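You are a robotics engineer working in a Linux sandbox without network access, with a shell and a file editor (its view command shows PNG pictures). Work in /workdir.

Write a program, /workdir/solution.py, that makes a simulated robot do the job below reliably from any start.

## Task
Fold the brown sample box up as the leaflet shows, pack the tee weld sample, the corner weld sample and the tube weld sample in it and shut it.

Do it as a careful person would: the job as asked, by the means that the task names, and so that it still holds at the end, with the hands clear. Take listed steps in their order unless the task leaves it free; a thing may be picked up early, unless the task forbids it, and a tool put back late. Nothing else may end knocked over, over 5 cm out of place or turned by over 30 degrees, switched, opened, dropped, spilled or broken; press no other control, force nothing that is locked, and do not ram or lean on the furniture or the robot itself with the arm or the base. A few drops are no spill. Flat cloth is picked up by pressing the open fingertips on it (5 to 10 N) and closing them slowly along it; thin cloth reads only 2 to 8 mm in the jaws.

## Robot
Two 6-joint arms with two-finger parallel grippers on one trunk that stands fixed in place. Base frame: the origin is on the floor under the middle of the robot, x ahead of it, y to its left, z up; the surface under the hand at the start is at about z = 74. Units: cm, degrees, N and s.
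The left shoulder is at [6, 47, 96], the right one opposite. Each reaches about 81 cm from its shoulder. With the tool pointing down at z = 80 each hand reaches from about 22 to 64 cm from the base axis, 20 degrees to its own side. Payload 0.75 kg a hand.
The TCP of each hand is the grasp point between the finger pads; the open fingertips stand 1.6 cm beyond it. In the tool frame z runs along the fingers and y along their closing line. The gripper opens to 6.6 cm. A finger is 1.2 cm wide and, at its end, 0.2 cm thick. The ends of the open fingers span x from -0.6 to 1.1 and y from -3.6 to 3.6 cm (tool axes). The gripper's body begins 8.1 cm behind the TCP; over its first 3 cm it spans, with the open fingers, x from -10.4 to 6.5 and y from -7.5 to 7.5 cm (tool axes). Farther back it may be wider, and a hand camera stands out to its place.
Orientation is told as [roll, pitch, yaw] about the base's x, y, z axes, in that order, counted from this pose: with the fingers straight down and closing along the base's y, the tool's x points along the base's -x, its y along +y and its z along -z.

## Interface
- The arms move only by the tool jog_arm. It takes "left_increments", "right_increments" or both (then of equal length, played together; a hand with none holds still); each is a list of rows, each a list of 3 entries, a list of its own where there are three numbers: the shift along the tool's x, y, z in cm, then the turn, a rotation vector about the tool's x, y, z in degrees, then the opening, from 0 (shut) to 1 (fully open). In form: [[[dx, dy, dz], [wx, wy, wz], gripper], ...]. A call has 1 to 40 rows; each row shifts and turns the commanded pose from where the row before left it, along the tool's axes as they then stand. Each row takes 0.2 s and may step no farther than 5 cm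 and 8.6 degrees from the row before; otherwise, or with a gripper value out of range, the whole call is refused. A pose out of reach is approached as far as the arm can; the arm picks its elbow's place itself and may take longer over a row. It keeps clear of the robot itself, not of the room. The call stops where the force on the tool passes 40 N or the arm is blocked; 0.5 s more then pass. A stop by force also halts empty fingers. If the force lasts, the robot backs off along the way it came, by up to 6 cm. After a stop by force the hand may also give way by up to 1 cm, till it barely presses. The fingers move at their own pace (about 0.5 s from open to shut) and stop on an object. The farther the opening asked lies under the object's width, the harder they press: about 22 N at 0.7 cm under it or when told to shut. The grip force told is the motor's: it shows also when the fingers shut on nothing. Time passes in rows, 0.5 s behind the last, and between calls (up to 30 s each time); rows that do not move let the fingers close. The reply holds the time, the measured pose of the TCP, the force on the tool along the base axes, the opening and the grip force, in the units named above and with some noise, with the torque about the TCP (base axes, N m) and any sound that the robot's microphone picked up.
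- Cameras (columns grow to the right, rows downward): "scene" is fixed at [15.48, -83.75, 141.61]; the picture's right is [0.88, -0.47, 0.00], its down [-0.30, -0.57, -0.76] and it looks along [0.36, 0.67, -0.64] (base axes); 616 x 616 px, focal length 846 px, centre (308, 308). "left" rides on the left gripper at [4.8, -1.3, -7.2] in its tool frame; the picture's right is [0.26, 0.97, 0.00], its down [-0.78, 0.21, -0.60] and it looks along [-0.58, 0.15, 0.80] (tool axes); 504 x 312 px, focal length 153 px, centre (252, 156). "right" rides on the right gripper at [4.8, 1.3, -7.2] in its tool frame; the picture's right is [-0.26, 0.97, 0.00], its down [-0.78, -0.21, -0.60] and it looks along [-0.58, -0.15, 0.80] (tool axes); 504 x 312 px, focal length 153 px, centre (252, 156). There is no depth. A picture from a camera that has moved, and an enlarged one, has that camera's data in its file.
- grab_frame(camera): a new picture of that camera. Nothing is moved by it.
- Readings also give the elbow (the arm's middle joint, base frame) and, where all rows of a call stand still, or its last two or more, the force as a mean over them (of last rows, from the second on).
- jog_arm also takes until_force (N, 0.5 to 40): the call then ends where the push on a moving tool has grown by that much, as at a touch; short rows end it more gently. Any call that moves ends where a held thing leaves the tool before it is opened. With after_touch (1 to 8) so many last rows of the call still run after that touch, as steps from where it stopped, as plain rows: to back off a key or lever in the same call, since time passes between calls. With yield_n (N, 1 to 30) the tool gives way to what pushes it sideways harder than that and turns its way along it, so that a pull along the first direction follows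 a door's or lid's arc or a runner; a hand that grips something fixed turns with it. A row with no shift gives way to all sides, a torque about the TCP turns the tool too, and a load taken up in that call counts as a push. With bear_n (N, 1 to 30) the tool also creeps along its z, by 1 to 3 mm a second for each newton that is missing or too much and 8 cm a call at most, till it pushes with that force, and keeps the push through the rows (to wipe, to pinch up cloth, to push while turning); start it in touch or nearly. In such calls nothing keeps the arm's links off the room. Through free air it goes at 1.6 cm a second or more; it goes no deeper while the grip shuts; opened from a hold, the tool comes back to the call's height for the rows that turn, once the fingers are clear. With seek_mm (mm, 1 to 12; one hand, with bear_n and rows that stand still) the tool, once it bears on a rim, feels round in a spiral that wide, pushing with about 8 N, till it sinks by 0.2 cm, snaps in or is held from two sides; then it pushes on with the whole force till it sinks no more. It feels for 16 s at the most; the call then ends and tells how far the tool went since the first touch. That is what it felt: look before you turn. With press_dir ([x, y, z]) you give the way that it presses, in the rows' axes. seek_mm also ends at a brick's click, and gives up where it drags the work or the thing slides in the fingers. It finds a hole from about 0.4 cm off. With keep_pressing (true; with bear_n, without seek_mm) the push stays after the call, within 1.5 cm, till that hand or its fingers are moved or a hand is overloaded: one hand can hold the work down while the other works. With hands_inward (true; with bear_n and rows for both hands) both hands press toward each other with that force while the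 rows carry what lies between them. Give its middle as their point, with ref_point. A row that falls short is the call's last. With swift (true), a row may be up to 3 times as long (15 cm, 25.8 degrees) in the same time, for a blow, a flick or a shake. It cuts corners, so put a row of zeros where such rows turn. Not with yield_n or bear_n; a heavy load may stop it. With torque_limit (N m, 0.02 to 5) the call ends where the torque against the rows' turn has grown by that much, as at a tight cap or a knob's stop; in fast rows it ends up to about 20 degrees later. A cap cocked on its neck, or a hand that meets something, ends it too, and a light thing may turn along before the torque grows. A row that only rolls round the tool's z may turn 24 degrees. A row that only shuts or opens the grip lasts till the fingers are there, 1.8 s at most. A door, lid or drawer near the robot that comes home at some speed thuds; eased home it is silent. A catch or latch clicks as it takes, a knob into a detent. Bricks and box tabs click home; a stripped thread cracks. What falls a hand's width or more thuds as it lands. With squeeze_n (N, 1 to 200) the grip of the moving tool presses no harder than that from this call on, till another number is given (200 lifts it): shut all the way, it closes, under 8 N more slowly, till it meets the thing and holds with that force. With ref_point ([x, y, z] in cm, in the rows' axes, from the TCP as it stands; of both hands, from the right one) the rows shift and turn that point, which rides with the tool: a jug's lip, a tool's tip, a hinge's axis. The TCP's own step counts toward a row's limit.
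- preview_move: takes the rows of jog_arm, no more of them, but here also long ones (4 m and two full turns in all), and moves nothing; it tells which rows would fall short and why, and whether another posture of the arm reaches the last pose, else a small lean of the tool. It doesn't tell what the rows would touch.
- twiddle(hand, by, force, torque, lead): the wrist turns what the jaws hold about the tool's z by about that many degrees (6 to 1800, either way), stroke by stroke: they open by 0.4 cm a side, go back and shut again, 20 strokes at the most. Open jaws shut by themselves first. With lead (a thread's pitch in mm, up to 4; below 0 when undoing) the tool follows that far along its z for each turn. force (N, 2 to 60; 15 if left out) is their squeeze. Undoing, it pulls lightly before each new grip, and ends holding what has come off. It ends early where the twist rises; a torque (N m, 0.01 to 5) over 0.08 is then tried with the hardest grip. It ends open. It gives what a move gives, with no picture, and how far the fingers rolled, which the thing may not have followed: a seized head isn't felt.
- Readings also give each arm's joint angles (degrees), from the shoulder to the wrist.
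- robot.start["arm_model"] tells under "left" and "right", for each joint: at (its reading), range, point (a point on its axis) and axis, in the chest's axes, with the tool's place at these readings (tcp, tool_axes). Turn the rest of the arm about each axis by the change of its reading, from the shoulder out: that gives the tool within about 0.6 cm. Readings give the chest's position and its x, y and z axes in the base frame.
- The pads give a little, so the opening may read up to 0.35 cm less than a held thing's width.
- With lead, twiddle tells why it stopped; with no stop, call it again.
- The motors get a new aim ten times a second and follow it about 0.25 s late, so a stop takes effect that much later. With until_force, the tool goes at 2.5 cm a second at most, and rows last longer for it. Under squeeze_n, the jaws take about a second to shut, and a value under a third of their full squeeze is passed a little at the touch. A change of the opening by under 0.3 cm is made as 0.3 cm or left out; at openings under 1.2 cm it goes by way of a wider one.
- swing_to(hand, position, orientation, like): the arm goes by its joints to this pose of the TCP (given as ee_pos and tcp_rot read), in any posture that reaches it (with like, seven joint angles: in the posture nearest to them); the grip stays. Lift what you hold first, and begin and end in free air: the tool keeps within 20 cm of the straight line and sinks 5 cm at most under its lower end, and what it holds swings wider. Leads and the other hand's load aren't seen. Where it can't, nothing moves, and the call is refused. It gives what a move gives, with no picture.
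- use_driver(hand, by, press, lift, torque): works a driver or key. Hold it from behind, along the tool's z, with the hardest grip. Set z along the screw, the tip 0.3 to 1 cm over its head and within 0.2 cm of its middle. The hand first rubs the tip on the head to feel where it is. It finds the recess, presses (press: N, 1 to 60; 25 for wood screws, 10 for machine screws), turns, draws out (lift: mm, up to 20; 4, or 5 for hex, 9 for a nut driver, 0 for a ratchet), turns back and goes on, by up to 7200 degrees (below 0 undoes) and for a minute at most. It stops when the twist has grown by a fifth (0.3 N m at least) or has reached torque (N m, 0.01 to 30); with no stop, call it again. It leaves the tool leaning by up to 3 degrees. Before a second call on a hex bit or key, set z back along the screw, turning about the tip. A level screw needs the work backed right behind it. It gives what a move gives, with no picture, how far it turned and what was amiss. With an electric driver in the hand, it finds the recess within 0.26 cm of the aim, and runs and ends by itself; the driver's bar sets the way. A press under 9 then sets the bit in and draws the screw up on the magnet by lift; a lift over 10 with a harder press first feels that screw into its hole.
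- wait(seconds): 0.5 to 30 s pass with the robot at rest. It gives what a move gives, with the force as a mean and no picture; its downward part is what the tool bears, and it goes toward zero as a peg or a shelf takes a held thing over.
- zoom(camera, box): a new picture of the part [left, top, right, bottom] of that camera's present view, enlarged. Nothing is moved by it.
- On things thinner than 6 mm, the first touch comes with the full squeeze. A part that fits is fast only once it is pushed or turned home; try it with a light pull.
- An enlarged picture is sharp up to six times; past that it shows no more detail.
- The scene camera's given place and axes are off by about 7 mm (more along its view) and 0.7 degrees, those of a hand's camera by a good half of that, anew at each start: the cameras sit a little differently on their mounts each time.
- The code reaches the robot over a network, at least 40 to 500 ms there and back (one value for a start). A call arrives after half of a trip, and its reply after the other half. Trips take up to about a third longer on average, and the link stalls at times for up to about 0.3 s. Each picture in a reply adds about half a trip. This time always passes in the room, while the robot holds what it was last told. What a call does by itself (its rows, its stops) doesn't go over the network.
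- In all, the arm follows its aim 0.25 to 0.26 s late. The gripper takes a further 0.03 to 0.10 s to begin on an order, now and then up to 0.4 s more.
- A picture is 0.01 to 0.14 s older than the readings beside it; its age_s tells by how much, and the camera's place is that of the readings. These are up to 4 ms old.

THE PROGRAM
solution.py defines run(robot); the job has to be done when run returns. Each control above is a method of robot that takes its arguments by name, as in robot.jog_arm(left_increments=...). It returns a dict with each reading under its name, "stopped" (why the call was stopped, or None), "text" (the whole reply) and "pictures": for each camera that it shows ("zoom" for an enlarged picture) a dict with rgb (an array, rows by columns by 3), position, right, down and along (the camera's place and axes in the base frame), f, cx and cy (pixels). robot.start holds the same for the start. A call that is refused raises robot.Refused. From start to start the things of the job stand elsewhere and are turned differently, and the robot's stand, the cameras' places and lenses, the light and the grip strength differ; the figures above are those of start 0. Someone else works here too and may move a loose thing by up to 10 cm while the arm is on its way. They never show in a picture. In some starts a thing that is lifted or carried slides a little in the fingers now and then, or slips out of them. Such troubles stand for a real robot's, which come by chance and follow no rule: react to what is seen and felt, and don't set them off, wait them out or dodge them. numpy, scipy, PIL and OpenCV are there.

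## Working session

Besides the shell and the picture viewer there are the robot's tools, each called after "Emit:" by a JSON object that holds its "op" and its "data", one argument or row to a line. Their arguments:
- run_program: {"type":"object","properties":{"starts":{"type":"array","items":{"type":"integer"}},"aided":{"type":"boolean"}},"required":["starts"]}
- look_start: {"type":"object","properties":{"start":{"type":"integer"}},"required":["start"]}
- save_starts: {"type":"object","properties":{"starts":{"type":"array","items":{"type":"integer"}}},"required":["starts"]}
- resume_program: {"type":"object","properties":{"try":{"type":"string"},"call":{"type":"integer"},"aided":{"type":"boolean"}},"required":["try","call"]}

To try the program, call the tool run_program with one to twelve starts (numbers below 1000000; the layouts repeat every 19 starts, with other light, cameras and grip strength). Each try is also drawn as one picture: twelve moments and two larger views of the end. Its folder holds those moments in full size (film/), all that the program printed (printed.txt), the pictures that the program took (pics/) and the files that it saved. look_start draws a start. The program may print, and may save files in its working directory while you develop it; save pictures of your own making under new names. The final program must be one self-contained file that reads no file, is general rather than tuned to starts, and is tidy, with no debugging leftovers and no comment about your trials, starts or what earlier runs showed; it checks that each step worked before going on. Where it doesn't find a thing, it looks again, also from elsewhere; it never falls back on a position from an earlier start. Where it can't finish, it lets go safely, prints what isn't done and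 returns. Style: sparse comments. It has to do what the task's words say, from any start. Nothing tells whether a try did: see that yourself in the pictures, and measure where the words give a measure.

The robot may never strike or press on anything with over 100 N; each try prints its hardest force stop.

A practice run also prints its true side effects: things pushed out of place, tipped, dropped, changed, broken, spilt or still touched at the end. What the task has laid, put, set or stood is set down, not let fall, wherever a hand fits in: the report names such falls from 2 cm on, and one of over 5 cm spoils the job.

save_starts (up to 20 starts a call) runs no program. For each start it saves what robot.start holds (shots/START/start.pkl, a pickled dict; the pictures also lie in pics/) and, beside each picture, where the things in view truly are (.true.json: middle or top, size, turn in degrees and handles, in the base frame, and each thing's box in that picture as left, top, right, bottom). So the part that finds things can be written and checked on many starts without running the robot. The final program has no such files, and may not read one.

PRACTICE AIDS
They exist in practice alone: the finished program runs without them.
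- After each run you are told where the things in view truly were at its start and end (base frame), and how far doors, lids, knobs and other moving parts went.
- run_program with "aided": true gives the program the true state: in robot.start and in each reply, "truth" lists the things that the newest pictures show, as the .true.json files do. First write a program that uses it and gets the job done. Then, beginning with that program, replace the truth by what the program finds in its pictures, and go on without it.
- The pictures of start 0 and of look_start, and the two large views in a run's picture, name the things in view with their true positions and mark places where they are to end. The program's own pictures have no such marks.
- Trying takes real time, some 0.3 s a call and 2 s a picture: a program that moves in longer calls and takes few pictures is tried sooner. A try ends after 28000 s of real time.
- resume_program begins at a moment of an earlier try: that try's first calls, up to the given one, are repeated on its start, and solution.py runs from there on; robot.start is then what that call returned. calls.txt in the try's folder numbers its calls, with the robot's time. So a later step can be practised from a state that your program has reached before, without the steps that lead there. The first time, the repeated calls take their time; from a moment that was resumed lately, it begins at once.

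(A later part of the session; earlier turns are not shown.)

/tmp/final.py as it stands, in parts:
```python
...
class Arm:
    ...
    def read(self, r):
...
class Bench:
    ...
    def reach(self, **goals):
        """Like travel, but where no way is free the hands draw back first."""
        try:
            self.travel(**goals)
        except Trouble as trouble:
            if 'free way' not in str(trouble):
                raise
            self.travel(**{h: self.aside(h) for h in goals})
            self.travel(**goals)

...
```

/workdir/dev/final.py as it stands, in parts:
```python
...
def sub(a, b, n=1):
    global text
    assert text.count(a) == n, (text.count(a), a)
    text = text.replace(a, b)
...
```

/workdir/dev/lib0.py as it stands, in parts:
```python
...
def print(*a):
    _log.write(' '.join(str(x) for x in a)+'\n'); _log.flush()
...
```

View /workdir/runs/111_start238/film.png

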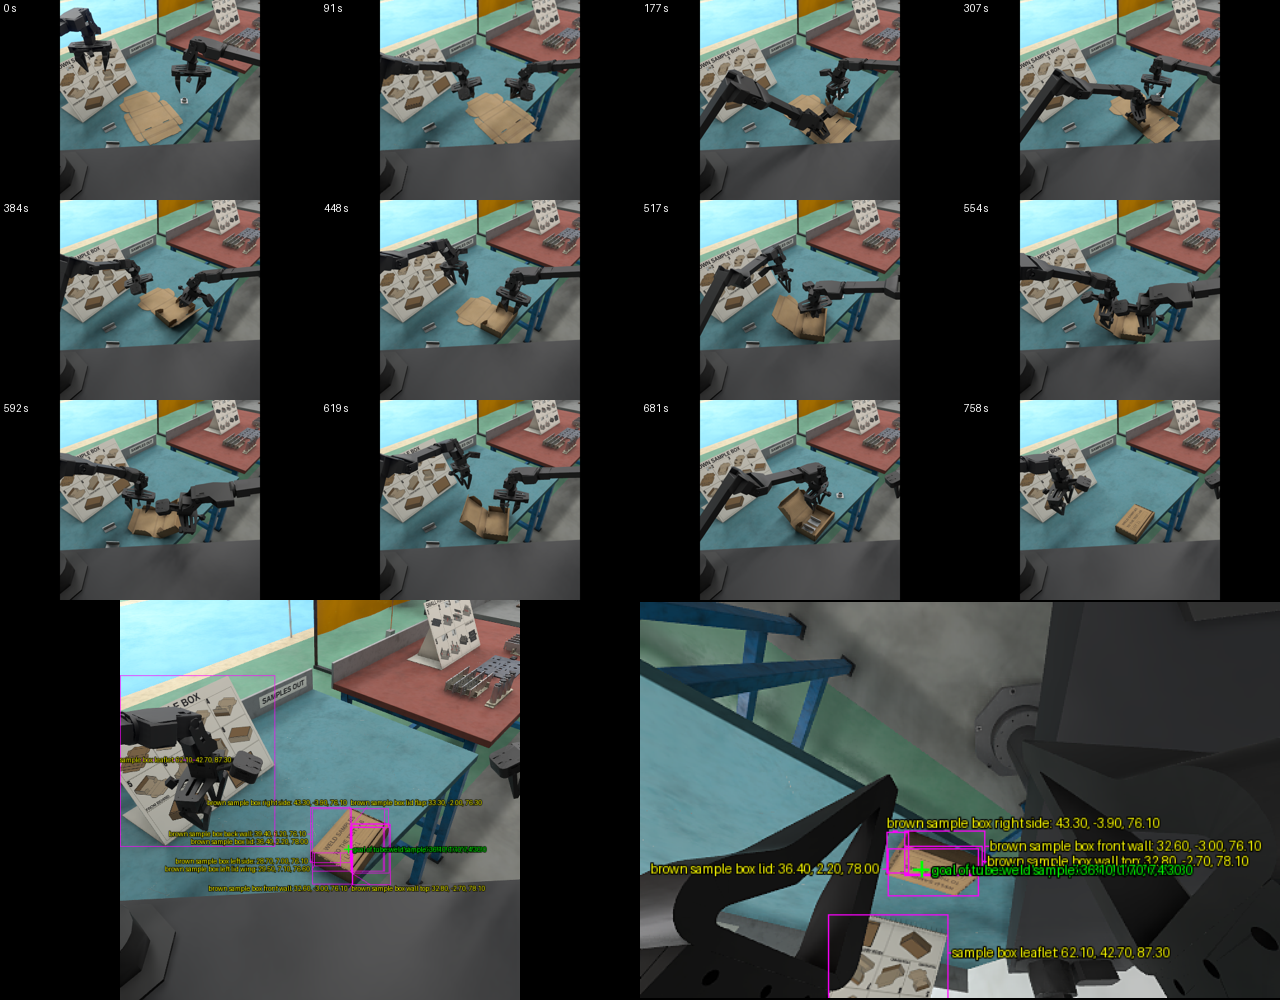

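```bash
cd /workdir && cat > /tmp/p5.py <<'EOF'
exec(open('/workdir/dev/p.py').read())
sub('i_all.py', """    except Trouble as trouble:
        print('Gave up""", """    except Exception as trouble:
        print('Gave up""")
EOF
python3 /tmp/p5.py; python3 dev/final.py && python3 -m py_compile solution.py && grep -n "#" solution.py; grep -n "open(\|truth\|pickle" solution.py; tail -22 solution.py; md5sum solution.py; cp solution.py dev/final_v1.py
```

```text
never read: {'brown', 'run', '__getitem__', 'paper'}
2055 lines; longest 160
86:# ---------------------------------------------------------------- arms
309:# ---------------------------------------------------------------- the box
423:# ---------------------------------------------------------------- pictures
772:# ---------------------------------------------------------------- moving about and looking
982:        if self.anchor:  # the card goes along with the fingertip that holds it down
1186:# ---------------------------------------------------------------- the tray
1392:        else:  # the top is creased already: the outer finger has to hold the wall up, and the inner one stays on the card's face
1430:        if 'click' in self.rig.heard or stood and pinched and self.box.angles['front'] > 78:  # only its tabs can keep the wall upright
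1507:# ---------------------------------------------------------------- the lid
1703:# ---------------------------------------------------------------- the samples
1890:# ---------------------------------------------------------------- the whole job
    def shut_lid(self):
        self.insist('shut the lid', self.shut, lambda: self.box.angles['back'] + self.box.angles['lid'] > 166, 'lid')
        self.withdraw()


STAGES = {'finding the things': Job.prepare, 'folding the sides and ears': Job.fold_sides, 'locking the front wall': Job.fold_front,
          'raising the back wall': Job.fold_back, 'folding the wings and the flap': Job.fold_leaves,
          'packing the samples': Job.pack_all, 'shutting the lid': Job.shut_lid}


def run(robot):
    job, left = Job(robot), list(STAGES)
    try:
        while left:
            STAGES[left[0]](job)
            left.pop(0)
    except Exception as trouble:
        print('Gave up: %s. Not done: %s.' % (trouble, ', '.join(left)))
        try:
            job.withdraw()
        except Trouble:
            print('The hands could not draw back fully.')
5f98db808bb8524cfb5522f245fc5a7d  solution.py
```

Emit:
{"op": "run_program", "data": {
  "starts": [1000,1001,1002,1003,1004,1005,1006,1007,1008,1009,1010,1011]
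}}

```text
start 1000: the program ran to its end; ended at 884 s after 474 calls; force stops 0; side effects: none; picture: runs/112_start1000/film.png
truly, at the start (base frame, cm): brown sample box middle [46.5, -2.7, 74.1], turned 75.0 degrees; tee weld sample middle [27.7, 23.3, 75.0], turned -3.0 degrees; brown sample box inside top [46.3, -2.7, 74.3], turned 75.0 degrees; corner weld sample middle [43.9, 33.5, 75.0], turned -1.0 degrees; tube weld sample middle [29.0, -13.8, 75.0], turned 9.0 degrees; brown sample box left back ear middle [36.3, -11.5, 74.1], turned to 0.0 degrees (shut 90.0, open 0.0); brown sample box left lid wing middle [29.4, -8.6, 74.1], turned to 0.0 degrees (shut 90.0, open 0.0); brown sample box left side middle [43.6, -13.4, 74.1], turned to 0.0 degrees (shut 90.0, open 0.0); brown sample box back wall middle [39.1, -0.7, 74.1], turned to -0.0 degrees (shut 90.0, open 0.0); brown sample box lid middle [32.2, 1.1, 74.1], turned to -0.0 degrees (shut 90.0, open 0.0); brown sample box lid flap middle [25.8, 2.8, 74.1], turned to 0.0 degrees (shut 90.0, open 0.0); brown sample box left front ear middle [51.1, -15.4, 74.1], turned to -0.0 degrees (shut 90.0, open 0.0); brown sample box front wall middle [53.8, -4.6, 74.1], turned to -0.0 degrees (shut 90.0, open 0.0); brown sample box right lid wing middle [34.6, 10.9, 74.1], turned to 0.0 degrees (shut 90.0, open 0.0); brown sample box right back ear middle [42.0, 10.0, 74.1], turned to 0.0 degrees (shut 90.0, open 0.0); brown sample box wall top middle [56.1, -5.2, 74.1], turned to -0.0 degrees (shut 90.0, open 0.0)
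truly, at the end (base frame, cm): brown sample box inside top [35.5, -3.1, 74.3], turned -36.0 degrees; brown sample box wall top middle [32.2, -7.6, 78.1], turned to 79.6 degrees (shut 90.0, open 0.0); brown sample box front wall middle [32.0, -7.9, 76.1], turned to 89.3 degrees (shut 90.0, open 0.0); brown sample box inner wall middle [32.5, -7.3, 76.3], turned to 99.2 degrees (shut 90.0, open 0.0); brown sample box right side middle [42.8, -8.7, 76.1], turned to 89.8 degrees (shut 90.0, open 0.0); brown sample box left lid wing middle [28.8, 2.2, 76.4], turned to 97.2 degrees (shut 90.0, open 0.0); brown sample box left side middle [28.1, 2.1, 76.1], turned to 91.7 degrees (shut 90.0, open 0.0); brown sample box lid middle [35.8, -2.7, 77.8], turned to 95.3 degrees (shut 90.0, open 0.0); brown sample box back wall middle [38.8, 1.4, 76.1], turned to 87.3 degrees (shut 90.0, open 0.0)
truly, parts that move: brown sample box left back ear turns from 90 (shut) to 0 (open) degrees: 0 at the start, -75.8 to 172 on the way, 100 at the end; brown sample box left lid wing turns from 90 (shut) to 0 (open) degrees: 0 at the start, 0 to 172 on the way, 97.2 at the end; brown sample box left side turns from 90 (shut) to 0 (open) degrees: 0 at the start, -0.1 to 159.9 on the way, 91.7 at the end; brown sample box back wall turns from 90 (shut) to 0 (open) degrees: -0 at the start, -0.3 to 91.1 on the way, 87.3 at the end; brown sample box lid turns from 90 (shut) to 0 (open) degrees: -0 at the start, -2.8 to 95.3 on the way, 95.3 at the end; brown sample box lid flap turns from 90 (shut) to 0 (open) degrees: 0 at the start, 0 to 113.3 on the way, 84.2 at the end; brown sample box left front ear turns from 90 (shut) to 0 (open) degrees: -0 at the start, -75.8 to 163.2 on the way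, 89.5 at the end; brown sample box front wall turns from 90 (shut) to 0 (open) degrees: -0 at the start, -0.2 to 91.3 on the way, 89.3 at the end

start 1001: the program ran to its end; ended at 886 s after 516 calls; force stops 0; side effects: none; picture: runs/112_start1001/film.png
truly, at the start (base frame, cm): brown sample box middle [37.6, -10.2, 74.1], turned -102.0 degrees; tee weld sample middle [37.4, 15.7, 75.0], turned -55.0 degrees; brown sample box inside top [37.8, -10.3, 74.3], turned -102.0 degrees; corner weld sample middle [51.5, 9.7, 75.0], turned 161.0 degrees; tube weld sample middle [38.7, -29.1, 75.0], turned -5.0 degrees; brown sample box left front ear middle [32.4, 2.2, 74.1], turned to -0.0 degrees (shut 90.0, open 0.0); brown sample box left side middle [40.0, 0.6, 74.1], turned to 0.0 degrees (shut 90.0, open 0.0); brown sample box right side middle [35.2, -21.1, 74.1], turned to 0.0 degrees (shut 90.0, open 0.0); brown sample box right back ear middle [42.6, -22.7, 74.1], turned to 0.0 degrees (shut 90.0, open 0.0); brown sample box left back ear middle [47.3, -1.0, 74.1], turned to 0.0 degrees (shut 90.0, open 0.0); brown sample box front wall middle [30.2, -8.6, 74.1], turned to -0.0 degrees (shut 90.0, open 0.0); brown sample box wall top middle [27.9, -8.1, 74.1], turned to -0.0 degrees (shut 90.0, open 0.0); brown sample box inner wall middle [25.7, -7.7, 74.1], turned to -0.0 degrees (shut 90.0, open 0.0); brown sample box right front ear middle [27.7, -19.4, 74.1], turned to -0.0 degrees (shut 90.0, open 0.0); brown sample box right lid wing middle [50.1, -23.3, 74.1], turned to 0.0 degrees (shut 90.0, open 0.0); brown sample box back wall middle [45.1, -11.9, 74.1], turned to -0.0 degrees (shut 90.0, open 0.0)
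truly, at the end (base frame, cm): brown sample box inside top [32.5, 1.1, 74.3], turned -36.0 degrees; brown sample box left side middle [25.0, 6.3, 76.1], turned to 91.7 degrees (shut 90.0, open 0.0); brown sample box wall top middle [29.2, -3.3, 78.1], turned to 79.5 degrees (shut 90.0, open 0.0); brown sample box back wall middle [35.8, 5.7, 76.1], turned to 87.0 degrees (shut 90.0, open 0.0); brown sample box front wall middle [29.1, -3.6, 76.1], turned to 89.3 degrees (shut 90.0, open 0.0); brown sample box inner wall middle [29.5, -3.0, 76.3], turned to 99.3 degrees (shut 90.0, open 0.0); brown sample box lid middle [32.8, 1.6, 77.8], turned to 95.6 degrees (shut 90.0, open 0.0); brown sample box right side middle [39.8, -4.4, 76.1], turned to 89.7 degrees (shut 90.0, open 0.0)
truly, parts that move: brown sample box left front ear turns from 90 (shut) to 0 (open) degrees: -0 at the start, -68.4 to 162.6 on the way, 89.5 at the end; brown sample box left side turns from 90 (shut) to 0 (open) degrees: 0 at the start, 0 to 157.2 on the way, 91.7 at the end; brown sample box right side turns from 90 (shut) to 0 (open) degrees: 0 at the start, 0 to 150.1 on the way, 89.7 at the end; brown sample box right back ear turns from 90 (shut) to 0 (open) degrees: 0 at the start, -41.5 to 172 on the way, 94.3 at the end; brown sample box left back ear turns from 90 (shut) to 0 (open) degrees: 0 at the start, -68.4 to 172 on the way, 95 at the end; brown sample box front wall turns from 90 (shut) to 0 (open) degrees: -0 at the start, -0.2 to 91.2 on the way, 89.3 at the end; brown sample box wall top turns from 90 (shut) to 0 (open) degrees: -0 at the start, -0 to 98.5 on the way, 79.5 at the end; brown sample box inner wall turns from 90 (shut) to 0 (open) degrees: -0 at the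 start, -0 to 110.1 on the way, 99.3 at the end

start 1002: the program ran to its end; ended at 1063 s after 508 calls; force stops 0; side effects: none; picture: runs/112_start1002/film.png
truly, at the start (base frame, cm): brown sample box middle [39.4, -1.7, 74.1], turned 58.0 degrees; tee weld sample middle [52.8, 22.2, 75.0], turned 81.0 degrees; brown sample box inside top [39.3, -1.6, 74.3], turned 58.0 degrees; corner weld sample middle [34.3, 20.8, 75.0], turned 90.0 degrees; tube weld sample middle [44.7, -22.8, 75.0], turned 49.0 degrees; brown sample box left side middle [33.6, -11.2, 74.1], turned to 0.0 degrees (shut 90.0, open 0.0); brown sample box right lid wing middle [32.0, 14.7, 74.1], turned to 0.0 degrees (shut 90.0, open 0.0); brown sample box left back ear middle [27.2, -7.2, 74.1], turned to 0.0 degrees (shut 90.0, open 0.0); brown sample box left front ear middle [40.2, -15.2, 74.1], turned to 0.0 degrees (shut 90.0, open 0.0); brown sample box right back ear middle [38.8, 11.7, 74.1], turned to 0.0 degrees (shut 90.0, open 0.0); brown sample box back wall middle [32.9, 2.3, 74.1], turned to -0.0 degrees (shut 90.0, open 0.0); brown sample box front wall middle [45.9, -5.7, 74.1], turned to -0.0 degrees (shut 90.0, open 0.0); brown sample box left lid wing middle [21.4, -2.5, 74.1], turned to 0.0 degrees (shut 90.0, open 0.0); brown sample box wall top middle [47.9, -6.9, 74.1], turned to -0.0 degrees (shut 90.0, open 0.0); brown sample box right side middle [45.3, 7.7, 74.1], turned to 0.0 degrees (shut 90.0, open 0.0); brown sample box inner wall middle [49.8, -8.1, 74.1], turned to -0.0 degrees (shut 90.0, open 0.0)
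truly, at the end (base frame, cm): brown sample box inside top [35.1, -3.3, 74.3], turned -37.0 degrees; brown sample box wall top middle [31.8, -7.7, 78.1], turned to 80.6 degrees (shut 90.0, open 0.0); brown sample box front wall middle [31.6, -8.0, 76.1], turned to 89.3 degrees (shut 90.0, open 0.0); brown sample box inner wall middle [32.1, -7.4, 76.2], turned to 98.2 degrees (shut 90.0, open 0.0); brown sample box right side middle [42.4, -8.9, 76.1], turned to 89.8 degrees (shut 90.0, open 0.0); brown sample box lid middle [35.5, -2.9, 77.8], turned to 95.6 degrees (shut 90.0, open 0.0); brown sample box left side middle [27.7, 2.0, 76.1], turned to 90.5 degrees (shut 90.0, open 0.0); brown sample box back wall middle [38.5, 1.2, 76.1], turned to 87.1 degrees (shut 90.0, open 0.0)
truly, parts that move: brown sample box left side turns from 90 (shut) to 0 (open) degrees: 0 at the start, 0 to 158.6 on the way, 90.5 at the end; brown sample box right lid wing turns from 90 (shut) to 0 (open) degrees: 0 at the start, 0 to 172 on the way, 98.7 at the end; brown sample box left back ear turns from 90 (shut) to 0 (open) degrees: 0 at the start, -71.6 to 172 on the way, 90.9 at the end; brown sample box left front ear turns from 90 (shut) to 0 (open) degrees: 0 at the start, -71.6 to 160.9 on the way, 89.5 at the end; brown sample box right back ear turns from 90 (shut) to 0 (open) degrees: 0 at the start, -27.9 to 172 on the way, 93.3 at the end; brown sample box back wall turns from 90 (shut) to 0 (open) degrees: -0 at the start, -0.5 to 90.8 on the way, 87.1 at the end; brown sample box front wall turns from 90 (shut) to 0 (open) degrees: -0 at the start, -0.2 to 91.4 on the way, 89.3 at the end; brown sample box left lid wing turns from 90 (shut) to 0 (open) degrees: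 0 at the start, 0 to 169.1 on the way, 96.4 at the end

start 1003: the program ran to its end; ended at 855 s after 520 calls; force stops 0; side effects: none; picture: runs/112_start1003/film.png
truly, at the start (base frame, cm): brown sample box middle [40.6, -12.4, 74.1], turned -102.0 degrees; tee weld sample middle [41.3, 22.4, 75.0], turned 65.0 degrees; brown sample box inside top [40.7, -12.5, 74.3], turned -102.0 degrees; corner weld sample middle [41.3, 11.2, 75.0], turned -83.0 degrees; tube weld sample middle [30.3, -27.7, 75.0], turned 121.0 degrees; brown sample box right side middle [38.2, -23.3, 74.1], turned to 0.0 degrees (shut 90.0, open 0.0); brown sample box right back ear middle [45.6, -24.8, 74.1], turned to 0.0 degrees (shut 90.0, open 0.0); brown sample box left front ear middle [35.3, 0.0, 74.1], turned to -0.0 degrees (shut 90.0, open 0.0); brown sample box right front ear middle [30.7, -21.7, 74.1], turned to -0.0 degrees (shut 90.0, open 0.0); brown sample box right lid wing middle [53.1, -25.4, 74.1], turned to 0.0 degrees (shut 90.0, open 0.0); brown sample box back wall middle [48.0, -14.0, 74.1], turned to -0.0 degrees (shut 90.0, open 0.0); brown sample box left side middle [42.9, -1.6, 74.1], turned to 0.0 degrees (shut 90.0, open 0.0); brown sample box front wall middle [33.1, -10.8, 74.1], turned to -0.0 degrees (shut 90.0, open 0.0); brown sample box wall top middle [30.9, -10.4, 74.1], turned to -0.0 degrees (shut 90.0, open 0.0); brown sample box lid middle [55.0, -15.5, 74.1], turned to -0.0 degrees (shut 90.0, open 0.0); brown sample box inner wall middle [28.7, -9.9, 74.1], turned to 0.0 degrees (shut 90.0, open 0.0)
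truly, at the end (base frame, cm): brown sample box middle [34.5, -3.2, 74.1], turned -31.0 degrees; brown sample box inside top [34.6, -3.1, 74.3], turned -31.0 degrees; brown sample box wall top middle [31.7, -7.8, 78.1], turned to 80.3 degrees (shut 90.0, open 0.0); brown sample box front wall middle [31.5, -8.1, 76.1], turned to 89.3 degrees (shut 90.0, open 0.0); brown sample box inner wall middle [31.9, -7.5, 76.3], turned to 98.5 degrees (shut 90.0, open 0.0); brown sample box lid flap middle [32.1, -7.1, 76.2], turned to 84.6 degrees (shut 90.0, open 0.0); brown sample box right side middle [42.3, -8.0, 76.1], turned to 89.8 degrees (shut 90.0, open 0.0); brown sample box lid middle [34.9, -2.6, 77.9], turned to 94.8 degrees (shut 90.0, open 0.0); brown sample box left side middle [26.7, 1.5, 76.1], turned to 91.3 degrees (shut 90.0, open 0.0); brown sample box back wall middle [37.5, 1.7, 76.1], turned to 87.0 degrees (shut 90.0, open 0.0)
truly, parts that move: brown sample box right side turns from 90 (shut) to 0 (open) degrees: 0 at the start, -0.1 to 156.3 on the way, 89.8 at the end; brown sample box right back ear turns from 90 (shut) to 0 (open) degrees: 0 at the start, -62.1 to 172 on the way, 98.6 at the end; brown sample box left front ear turns from 90 (shut) to 0 (open) degrees: -0 at the start, -66.5 to 165 on the way, 89.5 at the end; brown sample box right front ear turns from 90 (shut) to 0 (open) degrees: -0 at the start, -62.2 to 164.8 on the way, 89.5 at the end; brown sample box right lid wing turns from 90 (shut) to 0 (open) degrees: 0 at the start, 0 to 171.3 on the way, 97.3 at the end; brown sample box back wall turns from 90 (shut) to 0 (open) degrees: -0 at the start, -0.2 to 91.1 on the way, 87 at the end; brown sample box left side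 turns from 90 (shut) to 0 (open) degrees: 0 at the start, -0.2 to 156.8 on the way, 91.3 at the end; brown sample box front wall turns from 90 (shut) to 0 (open) degrees: -0 at the start, -0.2 to 91.4 on the way, 89.3 at the end

start 1004: the program ran to its end; ended at 851 s after 510 calls; force stops 0; side effects: none; picture: runs/112_start1004/film.png
truly, at the start (base frame, cm): brown sample box middle [34.3, 2.6, 74.1], turned -97.0 degrees; tee weld sample middle [59.3, 14.1, 75.0], turned 152.0 degrees; brown sample box inside top [34.4, 2.6, 74.3], turned -97.0 degrees; corner weld sample middle [28.6, 19.8, 75.0], turned -7.0 degrees; tube weld sample middle [36.2, -28.5, 75.0], turned 78.0 degrees; brown sample box left back ear middle [43.0, 12.7, 74.1], turned to 0.0 degrees (shut 90.0, open 0.0); brown sample box left side middle [35.5, 13.6, 74.1], turned to 0.0 degrees (shut 90.0, open 0.0); brown sample box left lid wing middle [50.3, 10.9, 74.1], turned to 0.0 degrees (shut 90.0, open 0.0); brown sample box left front ear middle [27.8, 14.5, 74.1], turned to -0.0 degrees (shut 90.0, open 0.0); brown sample box right side middle [33.0, -8.4, 74.1], turned to 0.0 degrees (shut 90.0, open 0.0); brown sample box right front ear middle [25.3, -7.5, 74.1], turned to -0.0 degrees (shut 90.0, open 0.0); brown sample box right back ear middle [40.5, -9.3, 74.1], turned to 0.0 degrees (shut 90.0, open 0.0); brown sample box right lid wing middle [48.0, -9.2, 74.1], turned to 0.0 degrees (shut 90.0, open 0.0); brown sample box back wall middle [41.8, 1.7, 74.1], turned to -0.0 degrees (shut 90.0, open 0.0); brown sample box front wall middle [26.7, 3.5, 74.1], turned to -0.0 degrees (shut 90.0, open 0.0); brown sample box wall top middle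 [24.4, 3.7, 74.1], turned to -0.0 degrees (shut 90.0, open 0.0)
truly, at the end (base frame, cm): brown sample box inside top [35.9, -2.2, 74.3], turned -37.0 degrees; brown sample box wall top middle [32.6, -6.6, 78.1], turned to 79.8 degrees (shut 90.0, open 0.0); brown sample box front wall middle [32.4, -6.9, 76.1], turned to 89.3 degrees (shut 90.0, open 0.0); brown sample box inner wall middle [32.8, -6.3, 76.3], turned to 99.0 degrees (shut 90.0, open 0.0); brown sample box left side middle [28.5, 3.2, 76.1], turned to 91.5 degrees (shut 90.0, open 0.0); brown sample box right side middle [43.1, -7.8, 76.1], turned to 89.7 degrees (shut 90.0, open 0.0); brown sample box lid middle [36.2, -1.7, 77.8], turned to 95.4 degrees (shut 90.0, open 0.0); brown sample box back wall middle [39.3, 2.3, 76.1], turned to 87.1 degrees (shut 90.0, open 0.0)
truly, parts that move: brown sample box left back ear turns from 90 (shut) to 0 (open) degrees: 0 at the start, -69.7 to 172 on the way, 101.2 at the end; brown sample box left side turns from 90 (shut) to 0 (open) degrees: 0 at the start, 0 to 157.9 on the way, 91.5 at the end; brown sample box left lid wing turns from 90 (shut) to 0 (open) degrees: 0 at the start, 0 to 171.5 on the way, 97.2 at the end; brown sample box left front ear turns from 90 (shut) to 0 (open) degrees: -0 at the start, -69.7 to 165.9 on the way, 89.5 at the end; brown sample box right side turns from 90 (shut) to 0 (open) degrees: 0 at the start, -0.1 to 153.5 on the way, 89.7 at the end; brown sample box right front ear turns from 90 (shut) to 0 (open) degrees: -0 at the start, -52 to 167.7 on the way, 89.5 at the end; brown sample box right back ear turns from 90 (shut) to 0 (open) degrees: 0 at the start, -51.9 to 172 on the way, 101.3 at the end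; brown sample box right lid wing turns from 90 (shut) to 0 (open) degrees: 0 at the start, 0 to 172 on the way, 97.6 at the end

start 1005: the program ran to its end; ended at 781 s after 471 calls; force stops 0; side effects: none; picture: runs/112_start1005/film.png
truly, at the start (base frame, cm): brown sample box middle [41.0, 4.3, 74.1], turned -63.0 degrees; tee weld sample middle [35.3, 31.4, 75.0], turned -142.0 degrees; brown sample box inside top [41.2, 4.4, 74.3], turned -63.0 degrees; corner weld sample middle [29.1, 25.3, 75.0], turned -23.0 degrees; tube weld sample middle [61.0, -7.0, 75.0], turned 22.0 degrees; sample box leaflet middle [57.4, 48.3, 87.3], turned -51.0 degrees; brown sample box front wall middle [34.2, 0.9, 74.1], turned to -0.0 degrees (shut 90.0, open 0.0); brown sample box wall top middle [32.2, -0.2, 74.1], turned to -0.0 degrees (shut 90.0, open 0.0); brown sample box inner wall middle [30.2, -1.2, 74.1], turned to 0.0 degrees (shut 90.0, open 0.0); brown sample box right front ear middle [39.2, -9.1, 74.1], turned to -0.0 degrees (shut 90.0, open 0.0); brown sample box right side middle [46.1, -5.6, 74.1], turned to 0.0 degrees (shut 90.0, open 0.0); brown sample box left front ear middle [29.1, 10.7, 74.1], turned to -0.0 degrees (shut 90.0, open 0.0); brown sample box back wall middle [47.8, 7.8, 74.1], turned to -0.0 degrees (shut 90.0, open 0.0); brown sample box left lid wing middle [49.8, 20.1, 74.1], turned to 0.0 degrees (shut 90.0, open 0.0); brown sample box left side middle [36.0, 14.2, 74.1], turned to 0.0 degrees (shut 90.0, open 0.0); brown sample box right back ear middle [52.8, -2.1, 74.1], turned to 0.0 degrees (shut 90.0, open 0.0)
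truly, at the end (base frame, cm): brown sample box inside top [35.4, -1.3, 74.3], turned -30.0 degrees; brown sample box wall top middle [32.6, -6.0, 78.1], turned to 80.3 degrees (shut 90.0, open 0.0); brown sample box front wall middle [32.4, -6.3, 76.1], turned to 89.3 degrees (shut 90.0, open 0.0); brown sample box inner wall middle [32.8, -5.7, 76.3], turned to 98.5 degrees (shut 90.0, open 0.0); brown sample box lid flap middle [33.0, -5.3, 76.0], turned to 83.3 degrees (shut 90.0, open 0.0); brown sample box left side middle [27.4, 3.2, 76.1], turned to 90.7 degrees (shut 90.0, open 0.0); brown sample box right side middle [43.2, -6.0, 76.1], turned to 91.1 degrees (shut 90.0, open 0.0); brown sample box right lid wing middle [42.9, -5.2, 76.4], turned to 96.9 degrees (shut 90.0, open 0.0); sample box leaflet middle [57.4, 48.3, 87.3], turned -51.0 degrees; brown sample box lid middle [35.6, -0.8, 77.8], turned to 96.1 degrees (shut 90.0, open 0.0); brown sample box back wall middle [38.2, 3.6, 76.1], turned to 87.0 degrees (shut 90.0, open 0.0)
truly, parts that move: brown sample box front wall turns from 90 (shut) to 0 (open) degrees: -0 at the start, -0.2 to 91.7 on the way, 89.3 at the end; brown sample box wall top turns from 90 (shut) to 0 (open) degrees: -0 at the start, -0 to 98.8 on the way, 80.3 at the end; brown sample box inner wall turns from 90 (shut) to 0 (open) degrees: 0 at the start, 0 to 109.8 on the way, 98.5 at the end; brown sample box right front ear turns from 90 (shut) to 0 (open) degrees: -0 at the start, -71.3 to 168.2 on the way, 89.5 at the end; brown sample box right side turns from 90 (shut) to 0 (open) degrees: 0 at the start, -0.1 to 159 on the way, 91.1 at the end; brown sample box left front ear turns from 90 (shut) to 0 (open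) degrees: -0 at the start, -69.7 to 169.1 on the way, 89.5 at the end; brown sample box back wall turns from 90 (shut) to 0 (open) degrees: -0 at the start, -0.9 to 91 on the way, 87 at the end; brown sample box left lid wing turns from 90 (shut) to 0 (open) degrees: 0 at the start, 0 to 170.6 on the way, 97 at the end

start 1006: the program ran to its end; ended at 872 s after 511 calls; force stops 0; side effects: none; picture: runs/112_start1006/film.png
truly, at the start (base frame, cm): brown sample box middle [45.4, 10.1, 74.1], turned -32.0 degrees; tee weld sample middle [32.9, 24.7, 75.0], turned -150.0 degrees; brown sample box inside top [45.5, 10.3, 74.3], turned -32.0 degrees; corner weld sample middle [36.7, 33.1, 75.0], turned -38.0 degrees; tube weld sample middle [59.5, -7.3, 75.0], turned 172.0 degrees; brown sample box left lid wing middle [44.9, 28.2, 74.1], turned to 0.0 degrees (shut 90.0, open 0.0); brown sample box lid flap middle [56.8, 28.2, 74.1], turned to 0.0 degrees (shut 90.0, open 0.0); brown sample box lid middle [53.3, 22.6, 74.1], turned to -0.0 degrees (shut 90.0, open 0.0); brown sample box left back ear middle [40.1, 22.4, 74.1], turned to 0.0 degrees (shut 90.0, open 0.0); brown sample box back wall middle [49.5, 16.6, 74.1], turned to -0.0 degrees (shut 90.0, open 0.0); brown sample box left side middle [36.0, 16.1, 74.1], turned to 0.0 degrees (shut 90.0, open 0.0); brown sample box right lid wing middle [61.9, 17.4, 74.1], turned to 0.0 degrees (shut 90.0, open 0.0); brown sample box inner wall middle [38.9, -0.1, 74.1], turned to 0.0 degrees (shut 90.0, open 0.0); brown sample box left front ear middle [31.9, 9.5, 74.1], turned to -0.0 degrees (shut 90.0, open 0.0); sample box leaflet middle [77.6, 31.7, 87.3], turned -31.0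 degrees; brown sample box wall top middle [40.1, 1.8, 74.1], turned to -0.0 degrees (shut 90.0, open 0.0)
truly, at the end (base frame, cm): brown sample box inside top [37.9, -1.2, 74.3], turned -40.0 degrees; brown sample box wall top middle [34.4, -5.4, 78.1], turned to 79.2 degrees (shut 90.0, open 0.0); brown sample box front wall middle [34.1, -5.7, 76.1], turned to 89.3 degrees (shut 90.0, open 0.0); brown sample box inner wall middle [34.6, -5.1, 76.3], turned to 99.6 degrees (shut 90.0, open 0.0); brown sample box lid flap middle [34.9, -4.8, 75.9], turned to 83.0 degrees (shut 90.0, open 0.0); brown sample box left side middle [30.7, 4.5, 76.1], turned to 91.7 degrees (shut 90.0, open 0.0); brown sample box right side middle [44.8, -7.1, 76.1], turned to 89.8 degrees (shut 90.0, open 0.0); brown sample box lid middle [38.2, -0.8, 77.7], turned to 96.4 degrees (shut 90.0, open 0.0); brown sample box back wall middle [41.4, 3.1, 76.1], turned to 87.2 degrees (shut 90.0, open 0.0)
truly, parts that move: brown sample box left lid wing turns from 90 (shut) to 0 (open) degrees: 0 at the start, 0 to 171.3 on the way, 97.3 at the end; brown sample box lid flap turns from 90 (shut) to 0 (open) degrees: 0 at the start, 0 to 113.6 on the way, 83 at the end; brown sample box lid turns from 90 (shut) to 0 (open) degrees: -0 at the start, -5.9 to 96.4 on the way, 96.4 at the end; brown sample box left back ear turns from 90 (shut) to 0 (open) degrees: 0 at the start, -74.3 to 172 on the way, 99 at the end; brown sample box back wall turns from 90 (shut) to 0 (open) degrees: -0 at the start, -0.2 to 91 on the way, 87.2 at the end; brown sample box left side turns from 90 (shut) to 0 (open) degrees: 0 at the start, 0 to 159.4 on the way, 91.7 at the end; brown sample box right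 lid wing turns from 90 (shut) to 0 (open) degrees: 0 at the start, 0 to 171.1 on the way, 97 at the end; brown sample box inner wall turns from 90 (shut) to 0 (open) degrees: 0 at the start, 0 to 110.5 on the way, 99.6 at the end

start 1007: the program ran to its end; ended at 1008 s after 609 calls; force stops 1, the hardest at 40 N; side effects: none; picture: runs/112_start1007/film.png
truly, at the start (base frame, cm): brown sample box middle [51.7, -21.9, 74.1], turned 146.0 degrees; tee weld sample middle [28.5, -13.5, 75.0], turned 110.0 degrees; brown sample box inside top [51.6, -22.1, 74.3], turned 146.0 degrees; corner weld sample middle [38.0, 8.0, 75.0], turned 0.0 degrees; tube weld sample middle [26.1, -36.3, 75.0], turned -33.0 degrees; brown sample box right side middle [42.5, -15.7, 74.1], turned to 0.0 degrees (shut 90.0, open 0.0); brown sample box right front ear middle [46.8, -9.3, 74.1], turned to -0.0 degrees (shut 90.0, open 0.0); brown sample box right back ear middle [38.3, -22.0, 74.1], turned to 0.0 degrees (shut 90.0, open 0.0); brown sample box lid flap middle [39.8, -39.7, 74.1], turned to 0.0 degrees (shut 90.0, open 0.0); brown sample box right lid wing middle [35.0, -28.7, 74.1], turned to 0.0 degrees (shut 90.0, open 0.0); brown sample box lid middle [43.5, -34.1, 74.1], turned to -0.0 degrees (shut 90.0, open 0.0); brown sample box back wall middle [47.4, -28.2, 74.1], turned to -0.0 degrees (shut 90.0, open 0.0); brown sample box front wall middle [56.0, -15.6, 74.1], turned to -0.0 degrees (shut 90.0, open 0.0); brown sample box wall top middle [57.2, -13.7, 74.1], turned to -0.0 degrees (shut 90.0, open 0.0); brown sample box inner wall middle [58.5, -11.8, 74.1], turned to 0.0 degrees (shut 90.0, open 0.0); brown sample box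 left lid wing middle [51.7, -40.0, 74.1], turned to 0.0 degrees (shut 90.0, open 0.0)
truly, at the end (base frame, cm): brown sample box inside top [34.1, -1.9, 74.3], turned -30.0 degrees; brown sample box wall top middle [31.4, -6.6, 78.1], turned to 79.0 degrees (shut 90.0, open 0.0); brown sample box front wall middle [31.2, -6.9, 76.1], turned to 89.4 degrees (shut 90.0, open 0.0); brown sample box inner wall middle [31.6, -6.3, 76.3], turned to 99.8 degrees (shut 90.0, open 0.0); brown sample box right side middle [42.0, -6.5, 76.1], turned to 91.4 degrees (shut 90.0, open 0.0); brown sample box left side middle [26.2, 2.5, 76.1], turned to 91.5 degrees (shut 90.0, open 0.0); brown sample box lid middle [34.4, -1.4, 77.7], turned to 96.5 degrees (shut 90.0, open 0.0); brown sample box back wall middle [36.9, 3.0, 76.1], turned to 87.1 degrees (shut 90.0, open 0.0)
truly, parts that move: brown sample box right side turns from 90 (shut) to 0 (open) degrees: 0 at the start, -0.1 to 156.8 on the way, 91.4 at the end; brown sample box right front ear turns from 90 (shut) to 0 (open) degrees: -0 at the start, -67.9 to 164.5 on the way, 89.5 at the end; brown sample box right back ear turns from 90 (shut) to 0 (open) degrees: 0 at the start, -67.8 to 172 on the way, 93.5 at the end; brown sample box lid flap turns from 90 (shut) to 0 (open) degrees: 0 at the start, 0 to 109 on the way, 82.9 at the end; brown sample box right lid wing turns from 90 (shut) to 0 (open) degrees: 0 at the start, 0 to 171.2 on the way, 97.7 at the end; brown sample box lid turns from 90 (shut) to 0 (open) degrees: -0 at the start, -3.7 to 96.5 on the way, 96.5 at the end; brown sample box back wall turns from 90 (shut) to 0 (open) degrees: -0 at the start, -0.6 to 90.8 on the way, 87.1 at the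 end; brown sample box front wall turns from 90 (shut) to 0 (open) degrees: -0 at the start, -0.7 to 91.6 on the way, 89.4 at the end

start 1008: the program ran to its end; ended at 946 s after 534 calls; force stops 0; side effects: none; picture: runs/112_start1008/film.png
truly, at the start (base frame, cm): brown sample box middle [37.8, 7.5, 74.1], turned -41.0 degrees; tee weld sample middle [42.0, 33.8, 75.0], turned -104.0 degrees; brown sample box inside top [37.9, 7.7, 74.3], turned -41.0 degrees; corner weld sample middle [32.4, 24.4, 75.0], turned 0.0 degrees; tube weld sample middle [49.0, -17.0, 75.0], turned 41.0 degrees; brown sample box left lid wing middle [40.0, 25.5, 74.1], turned to 0.0 degrees (shut 90.0, open 0.0); brown sample box left back ear middle [34.4, 20.5, 74.1], turned to 0.0 degrees (shut 90.0, open 0.0); brown sample box right front ear middle [41.1, -5.6, 74.1], turned to -0.0 degrees (shut 90.0, open 0.0); brown sample box inner wall middle [29.8, -1.6, 74.1], turned to 0.0 degrees (shut 90.0, open 0.0); brown sample box wall top middle [31.3, 0.1, 74.1], turned to -0.0 degrees (shut 90.0, open 0.0); brown sample box front wall middle [32.8, 1.8, 74.1], turned to -0.0 degrees (shut 90.0, open 0.0); brown sample box lid middle [47.5, 18.6, 74.1], turned to -0.0 degrees (shut 90.0, open 0.0); brown sample box back wall middle [42.8, 13.3, 74.1], turned to -0.0 degrees (shut 90.0, open 0.0); brown sample box lid flap middle [51.8, 23.7, 74.1], turned to 0.0 degrees (shut 90.0, open 0.0); brown sample box left side middle [29.4, 14.8, 74.1], turned to 0.0 degrees (shut 90.0, open 0.0); brown sample box right side middle [46.2, 0.2, 74.1], turned to 0.0 degrees (shut 90.0, open 0.0)
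truly, at the end (base frame, cm): brown sample box inside top [32.6, -0.6, 74.3], turned -39.0 degrees; brown sample box wall top middle [29.1, -4.9, 78.1], turned to 80.5 degrees (shut 90.0, open 0.0); brown sample box front wall middle [28.9, -5.1, 76.1], turned to 89.3 degrees (shut 90.0, open 0.0); brown sample box inner wall middle [29.3, -4.6, 76.2], turned to 98.3 degrees (shut 90.0, open 0.0); brown sample box left lid wing middle [26.2, 5.0, 76.4], turned to 97.4 degrees (shut 90.0, open 0.0); brown sample box lid flap middle [29.6, -4.2, 76.1], turned to 83.9 degrees (shut 90.0, open 0.0); brown sample box left side middle [25.4, 5.0, 76.1], turned to 91.4 degrees (shut 90.0, open 0.0); brown sample box right side middle [39.5, -6.4, 76.1], turned to 91.8 degrees (shut 90.0, open 0.0); brown sample box back wall middle [36.1, 3.8, 76.1], turned to 87.1 degrees (shut 90.0, open 0.0); brown sample box lid middle [32.9, -0.2, 77.8], turned to 95.5 degrees (shut 90.0, open 0.0); sample box leaflet middle [61.2, 42.3, 87.3], turned -31.0 degrees
truly, parts that move: brown sample box left lid wing turns from 90 (shut) to 0 (open) degrees: 0 at the start, 0 to 172 on the way, 97.4 at the end; brown sample box left back ear turns from 90 (shut) to 0 (open) degrees: 0 at the start, -68 to 172 on the way, 100.7 at the end; brown sample box right front ear turns from 90 (shut) to 0 (open) degrees: -0 at the start, -64.2 to 170.1 on the way, 89.5 at the end; brown sample box inner wall turns from 90 (shut) to 0 (open) degrees: 0 at the start, 0 to 110.8 on the way, 98.3 at the end; brown sample box wall top turns from 90 (shut) to 0 (open) degrees: -0 at the start, -0 to 98.6 on the way, 80.5 at the end; brown sample box front wall turns from 90 (shut) to 0 (open) degrees: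 -0 at the start, -0.1 to 91.6 on the way, 89.3 at the end; brown sample box lid turns from 90 (shut) to 0 (open) degrees: -0 at the start, -3.1 to 95.5 on the way, 95.5 at the end; brown sample box back wall turns from 90 (shut) to 0 (open) degrees: -0 at the start, -0.2 to 91.1 on the way, 87.1 at the end

start 1009: the program ran to its end; ended at 752 s after 471 calls; force stops 0; side effects: none; picture: runs/112_start1009/film.png
truly, at the start (base frame, cm): brown sample box middle [44.4, -2.5, 74.1], turned -20.0 degrees; tee weld sample middle [24.0, 7.6, 75.0], turned 24.0 degrees; brown sample box inside top [44.5, -2.4, 74.3], turned -20.0 degrees; corner weld sample middle [35.1, 26.5, 75.0], turned 74.0 degrees; tube weld sample middle [64.9, -13.8, 75.0], turned -152.0 degrees; brown sample box inner wall middle [40.4, -14.0, 74.1], turned to 0.0 degrees (shut 90.0, open 0.0); brown sample box left front ear middle [31.4, -6.1, 74.1], turned to -0.0 degrees (shut 90.0, open 0.0); brown sample box wall top middle [41.1, -11.9, 74.1], turned to -0.0 degrees (shut 90.0, open 0.0); brown sample box front wall middle [41.9, -9.7, 74.1], turned to -0.0 degrees (shut 90.0, open 0.0); brown sample box left lid wing middle [40.0, 15.0, 74.1], turned to 0.0 degrees (shut 90.0, open 0.0); brown sample box left side middle [34.0, 1.2, 74.1], turned to 0.0 degrees (shut 90.0, open 0.0); brown sample box left back ear middle [36.5, 8.3, 74.1], turned to 0.0 degrees (shut 90.0, open 0.0); brown sample box right front ear middle [52.3, -13.5, 74.1], turned to -0.0 degrees (shut 90.0, open 0.0); brown sample box lid flap middle [51.6, 17.6, 74.1], turned to 0.0 degrees (shut 90.0, open 0.0); brown sample box lid middle [49.4, 11.4, 74.1], turned to -0.0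 degrees (shut 90.0, open 0.0); brown sample box back wall middle [47.0, 4.7, 74.1], turned to -0.0 degrees (shut 90.0, open 0.0)
truly, at the end (base frame, cm): brown sample box inside top [32.5, -0.6, 74.3], turned -33.0 degrees; brown sample box wall top middle [29.5, -5.2, 78.1], turned to 79.8 degrees (shut 90.0, open 0.0); brown sample box front wall middle [29.3, -5.5, 76.1], turned to 89.3 degrees (shut 90.0, open 0.0); brown sample box inner wall middle [29.7, -4.9, 76.3], turned to 99.0 degrees (shut 90.0, open 0.0); brown sample box lid flap middle [29.9, -4.5, 76.1], turned to 84.2 degrees (shut 90.0, open 0.0); brown sample box left side middle [24.8, 4.2, 76.1], turned to 91.8 degrees (shut 90.0, open 0.0); brown sample box back wall middle [35.5, 4.1, 76.1], turned to 87.1 degrees (shut 90.0, open 0.0); brown sample box right side middle [40.0, -5.7, 76.1], turned to 89.8 degrees (shut 90.0, open 0.0); brown sample box right lid wing middle [39.8, -5.0, 76.4], turned to 95.9 degrees (shut 90.0, open 0.0); brown sample box lid middle [32.8, -0.2, 77.8], turned to 95.2 degrees (shut 90.0, open 0.0); sample box leaflet middle [69.6, 31.3, 87.3], turned -41.0 degrees
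truly, parts that move: brown sample box inner wall turns from 90 (shut) to 0 (open) degrees: 0 at the start, 0 to 110.3 on the way, 99 at the end; brown sample box left front ear turns from 90 (shut) to 0 (open) degrees: -0 at the start, -65 to 163.6 on the way, 89.5 at the end; brown sample box wall top turns from 90 (shut) to 0 (open) degrees: -0 at the start, -0 to 98.3 on the way, 79.8 at the end; brown sample box front wall turns from 90 (shut) to 0 (open) degrees: -0 at the start, -0 to 91.6 on the way, 89.3 at the end; brown sample box left lid wing turns from 90 (shut) to 0 (open) degrees: 0 at the start, 0 to 171.8 on the way, 97.7 at the end; brown sample box left side turns from 90 (shut) to 0 (open) degrees: 0 at the start, 0 to 156.1 on the way, 91.8 at the end; brown sample box left back ear turns from 90 (shut) to 0 (open) degrees: 0 at the start, -65 to 172 on the way, 96.6 at the end; brown sample box right front ear turns from 90 (shut) to 0 (open) degrees: -0 at the start, -29.7 to 165.5 on the way, 89.5 at the end

start 1010: the program ran to its end; ended at 837 s after 468 calls; force stops 0; side effects: none; picture: runs/112_start1010/film.png
truly, at the start (base frame, cm): brown sample box middle [37.2, 5.8, 74.1], turned -56.0 degrees; tee weld sample middle [22.3, 22.8, 75.0], turned -1.0 degrees; brown sample box inside top [37.3, 5.9, 74.3], turned -56.0 degrees; corner weld sample middle [28.0, 33.6, 75.0], turned 73.0 degrees; tube weld sample middle [55.1, -1.7, 75.0], turned -70.0 degrees; brown sample box right front ear middle [37.0, -7.7, 74.1], turned to -0.0 degrees (shut 90.0, open 0.0); brown sample box front wall middle [30.9, 1.6, 74.1], turned to -0.0 degrees (shut 90.0, open 0.0); brown sample box wall top middle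 [29.0, 0.3, 74.1], turned to -0.0 degrees (shut 90.0, open 0.0); brown sample box inner wall middle [27.1, -1.0, 74.1], turned to 0.0 degrees (shut 90.0, open 0.0); brown sample box right side middle [43.4, -3.4, 74.1], turned to 0.0 degrees (shut 90.0, open 0.0); brown sample box left lid wing middle [43.9, 22.6, 74.1], turned to 0.0 degrees (shut 90.0, open 0.0); brown sample box right back ear middle [49.6, 0.9, 74.1], turned to 0.0 degrees (shut 90.0, open 0.0); brown sample box back wall middle [43.5, 10.1, 74.1], turned to -0.0 degrees (shut 90.0, open 0.0); brown sample box left front ear middle [24.5, 10.7, 74.1], turned to -0.0 degrees (shut 90.0, open 0.0); sample box leaflet middle [68.7, 26.6, 87.3], turned -48.0 degrees; brown sample box left back ear middle [37.2, 19.2, 74.1], turned to 0.0 degrees (shut 90.0, open 0.0)
truly, at the end (base frame, cm): brown sample box inside top [35.1, -3.5, 74.3], turned -24.0 degrees; brown sample box wall top middle [32.9, -8.5, 78.1], turned to 78.9 degrees (shut 90.0, open 0.0); brown sample box front wall middle [32.7, -8.8, 76.1], turned to 89.4 degrees (shut 90.0, open 0.0); brown sample box inner wall middle [33.0, -8.2, 76.3], turned to 99.9 degrees (shut 90.0, open 0.0); brown sample box lid middle [35.3, -3.0, 77.8], turned to 95.7 degrees (shut 90.0, open 0.0); brown sample box right side middle [43.3, -7.3, 76.1], turned to 91.8 degrees (shut 90.0, open 0.0); brown sample box right lid wing middle [43.0, -6.6, 76.4], turned to 96.6 degrees (shut 90.0, open 0.0); brown sample box back wall middle [37.4, 1.6, 76.1], turned to 87.0 degrees (shut 90.0, open 0.0); brown sample box left side middle [26.7, 0.1, 76.1], turned to 91.3 degrees (shut 90.0, open 0.0); sample box leaflet middle [68.7, 26.6, 87.3], turned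 -48.0 degrees
truly, parts that move: brown sample box right front ear turns from 90 (shut) to 0 (open) degrees: -0 at the start, -69.8 to 164.8 on the way, 89.5 at the end; brown sample box front wall turns from 90 (shut) to 0 (open) degrees: -0 at the start, -0.6 to 91.6 on the way, 89.4 at the end; brown sample box wall top turns from 90 (shut) to 0 (open) degrees: -0 at the start, -0 to 98.7 on the way, 78.9 at the end; brown sample box inner wall turns from 90 (shut) to 0 (open) degrees: 0 at the start, 0 to 110.2 on the way, 99.9 at the end; brown sample box right side turns from 90 (shut) to 0 (open) degrees: 0 at the start, 0 to 157.7 on the way, 91.8 at the end; brown sample box left lid wing turns from 90 (shut) to 0 (open) degrees: 0 at the start, 0 to 170.1 on the way, 96.5 at the end; brown sample box right back ear turns from 90 (shut) to 0 (open) degrees: 0 at the start, -69.8 to 172.1 on the way, 94.9 at the end; brown sample box back wall turns from 90 (shut) to 0 (open) degrees: -0 at the start, -0.5 to 90.9 on the way, 87 at the end

start 1011: the program ran to its end; ended at 1080 s after 532 calls; force stops 0; side effects: none; picture: runs/112_start1011/film.png
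truly, at the start (base frame, cm): brown sample box middle [45.5, 8.6, 74.1], turned 157.0 degrees; tee weld sample middle [31.3, 31.0, 75.0], turned 63.0 degrees; brown sample box inside top [45.4, 8.4, 74.3], turned 157.0 degrees; corner weld sample middle [28.4, 18.1, 75.0], turned 101.0 degrees; tube weld sample middle [48.2, -16.7, 75.0], turned -86.0 degrees; brown sample box lid flap middle [37.1, -11.1, 74.1], turned to 0.0 degrees (shut 90.0, open 0.0); brown sample box lid middle [39.7, -4.9, 74.1], turned to -0.0 degrees (shut 90.0, open 0.0); brown sample box right lid wing middle [30.3, -1.2, 74.1], turned to 0.0 degrees (shut 90.0, open 0.0); brown sample box back wall middle [42.5, 1.6, 74.1], turned to -0.0 degrees (shut 90.0, open 0.0); brown sample box right back ear middle [32.3, 6.0, 74.1], turned to 0.0 degrees (shut 90.0, open 0.0); brown sample box left lid wing middle [48.9, -9.1, 74.1], turned to 0.0 degrees (shut 90.0, open 0.0); brown sample box right front ear middle [38.3, 20.1, 74.1], turned to -0.0 degrees (shut 90.0, open 0.0); sample box leaflet middle [58.8, 41.5, 87.3], turned -24.0 degrees; brown sample box left back ear middle [52.7, -2.7, 74.1], turned to 0.0 degrees (shut 90.0, open 0.0); brown sample box right side middle [35.3, 13.0, 74.1], turned to 0.0 degrees (shut 90.0, open 0.0); brown sample box inner wall middle [50.3, 19.8, 74.1], turned to 0.0 degrees (shut 90.0, open 0.0)
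truly, at the end (base frame, cm): brown sample box inside top [33.7, -1.3, 74.3], turned -32.0 degrees; brown sample box wall top middle [30.7, -6.0, 78.1], turned to 79.7 degrees (shut 90.0, open 0.0); brown sample box front wall middle [30.5, -6.3, 76.1], turned to 89.3 degrees (shut 90.0, open 0.0); brown sample box inner wall middle [30.9, -5.7, 76.3], turned to 99.1 degrees (shut 90.0, open 0.0); brown sample box lid flap middle [31.2, -5.3, 75.9], turned to 83.1 degrees (shut 90.0, open 0.0); brown sample box left side middle [25.8, 3.4, 76.1], turned to 90.2 degrees (shut 90.0, open 0.0); sample box leaflet middle [58.8, 41.5, 87.3], turned -24.0 degrees; brown sample box right side middle [41.3, -6.4, 76.1], turned to 90.1 degrees (shut 90.0, open 0.0); brown sample box back wall middle [36.6, 3.4, 76.1], turned to 87.0 degrees (shut 90.0, open 0.0); brown sample box lid middle [33.9, -0.9, 77.7], turned to 96.3 degrees (shut 90.0, open 0.0)
truly, parts that move: brown sample box lid flap turns from 90 (shut) to 0 (open) degrees: 0 at the start, 0 to 111.8 on the way, 83.1 at the end; brown sample box lid turns from 90 (shut) to 0 (open) degrees: -0 at the start, -2.4 to 96.3 on the way, 96.3 at the end; brown sample box right lid wing turns from 90 (shut) to 0 (open) degrees: 0 at the start, 0 to 171.9 on the way, 97.8 at the end; brown sample box back wall turns from 90 (shut) to 0 (open) degrees: -0 at the start, -0.7 to 90.8 on the way, 87 at the end; brown sample box right back ear turns from 90 (shut) to 0 (open) degrees: 0 at the start, -45.6 to 172 on the way, 93.3 at the end; brown sample box left lid wing turns from 90 (shut) to 0 (open) degrees: 0 at the start, 0 to 171.9 on the way, 98 at the end; brown sample box right front ear turns from 90 (shut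) to 0 (open) degrees: -0 at the start, -45.6 to 164.5 on the way, 89.5 at the end; brown sample box left back ear turns from 90 (shut) to 0 (open) degrees: 0 at the start, -71.4 to 172 on the way, 93.2 at the end
```

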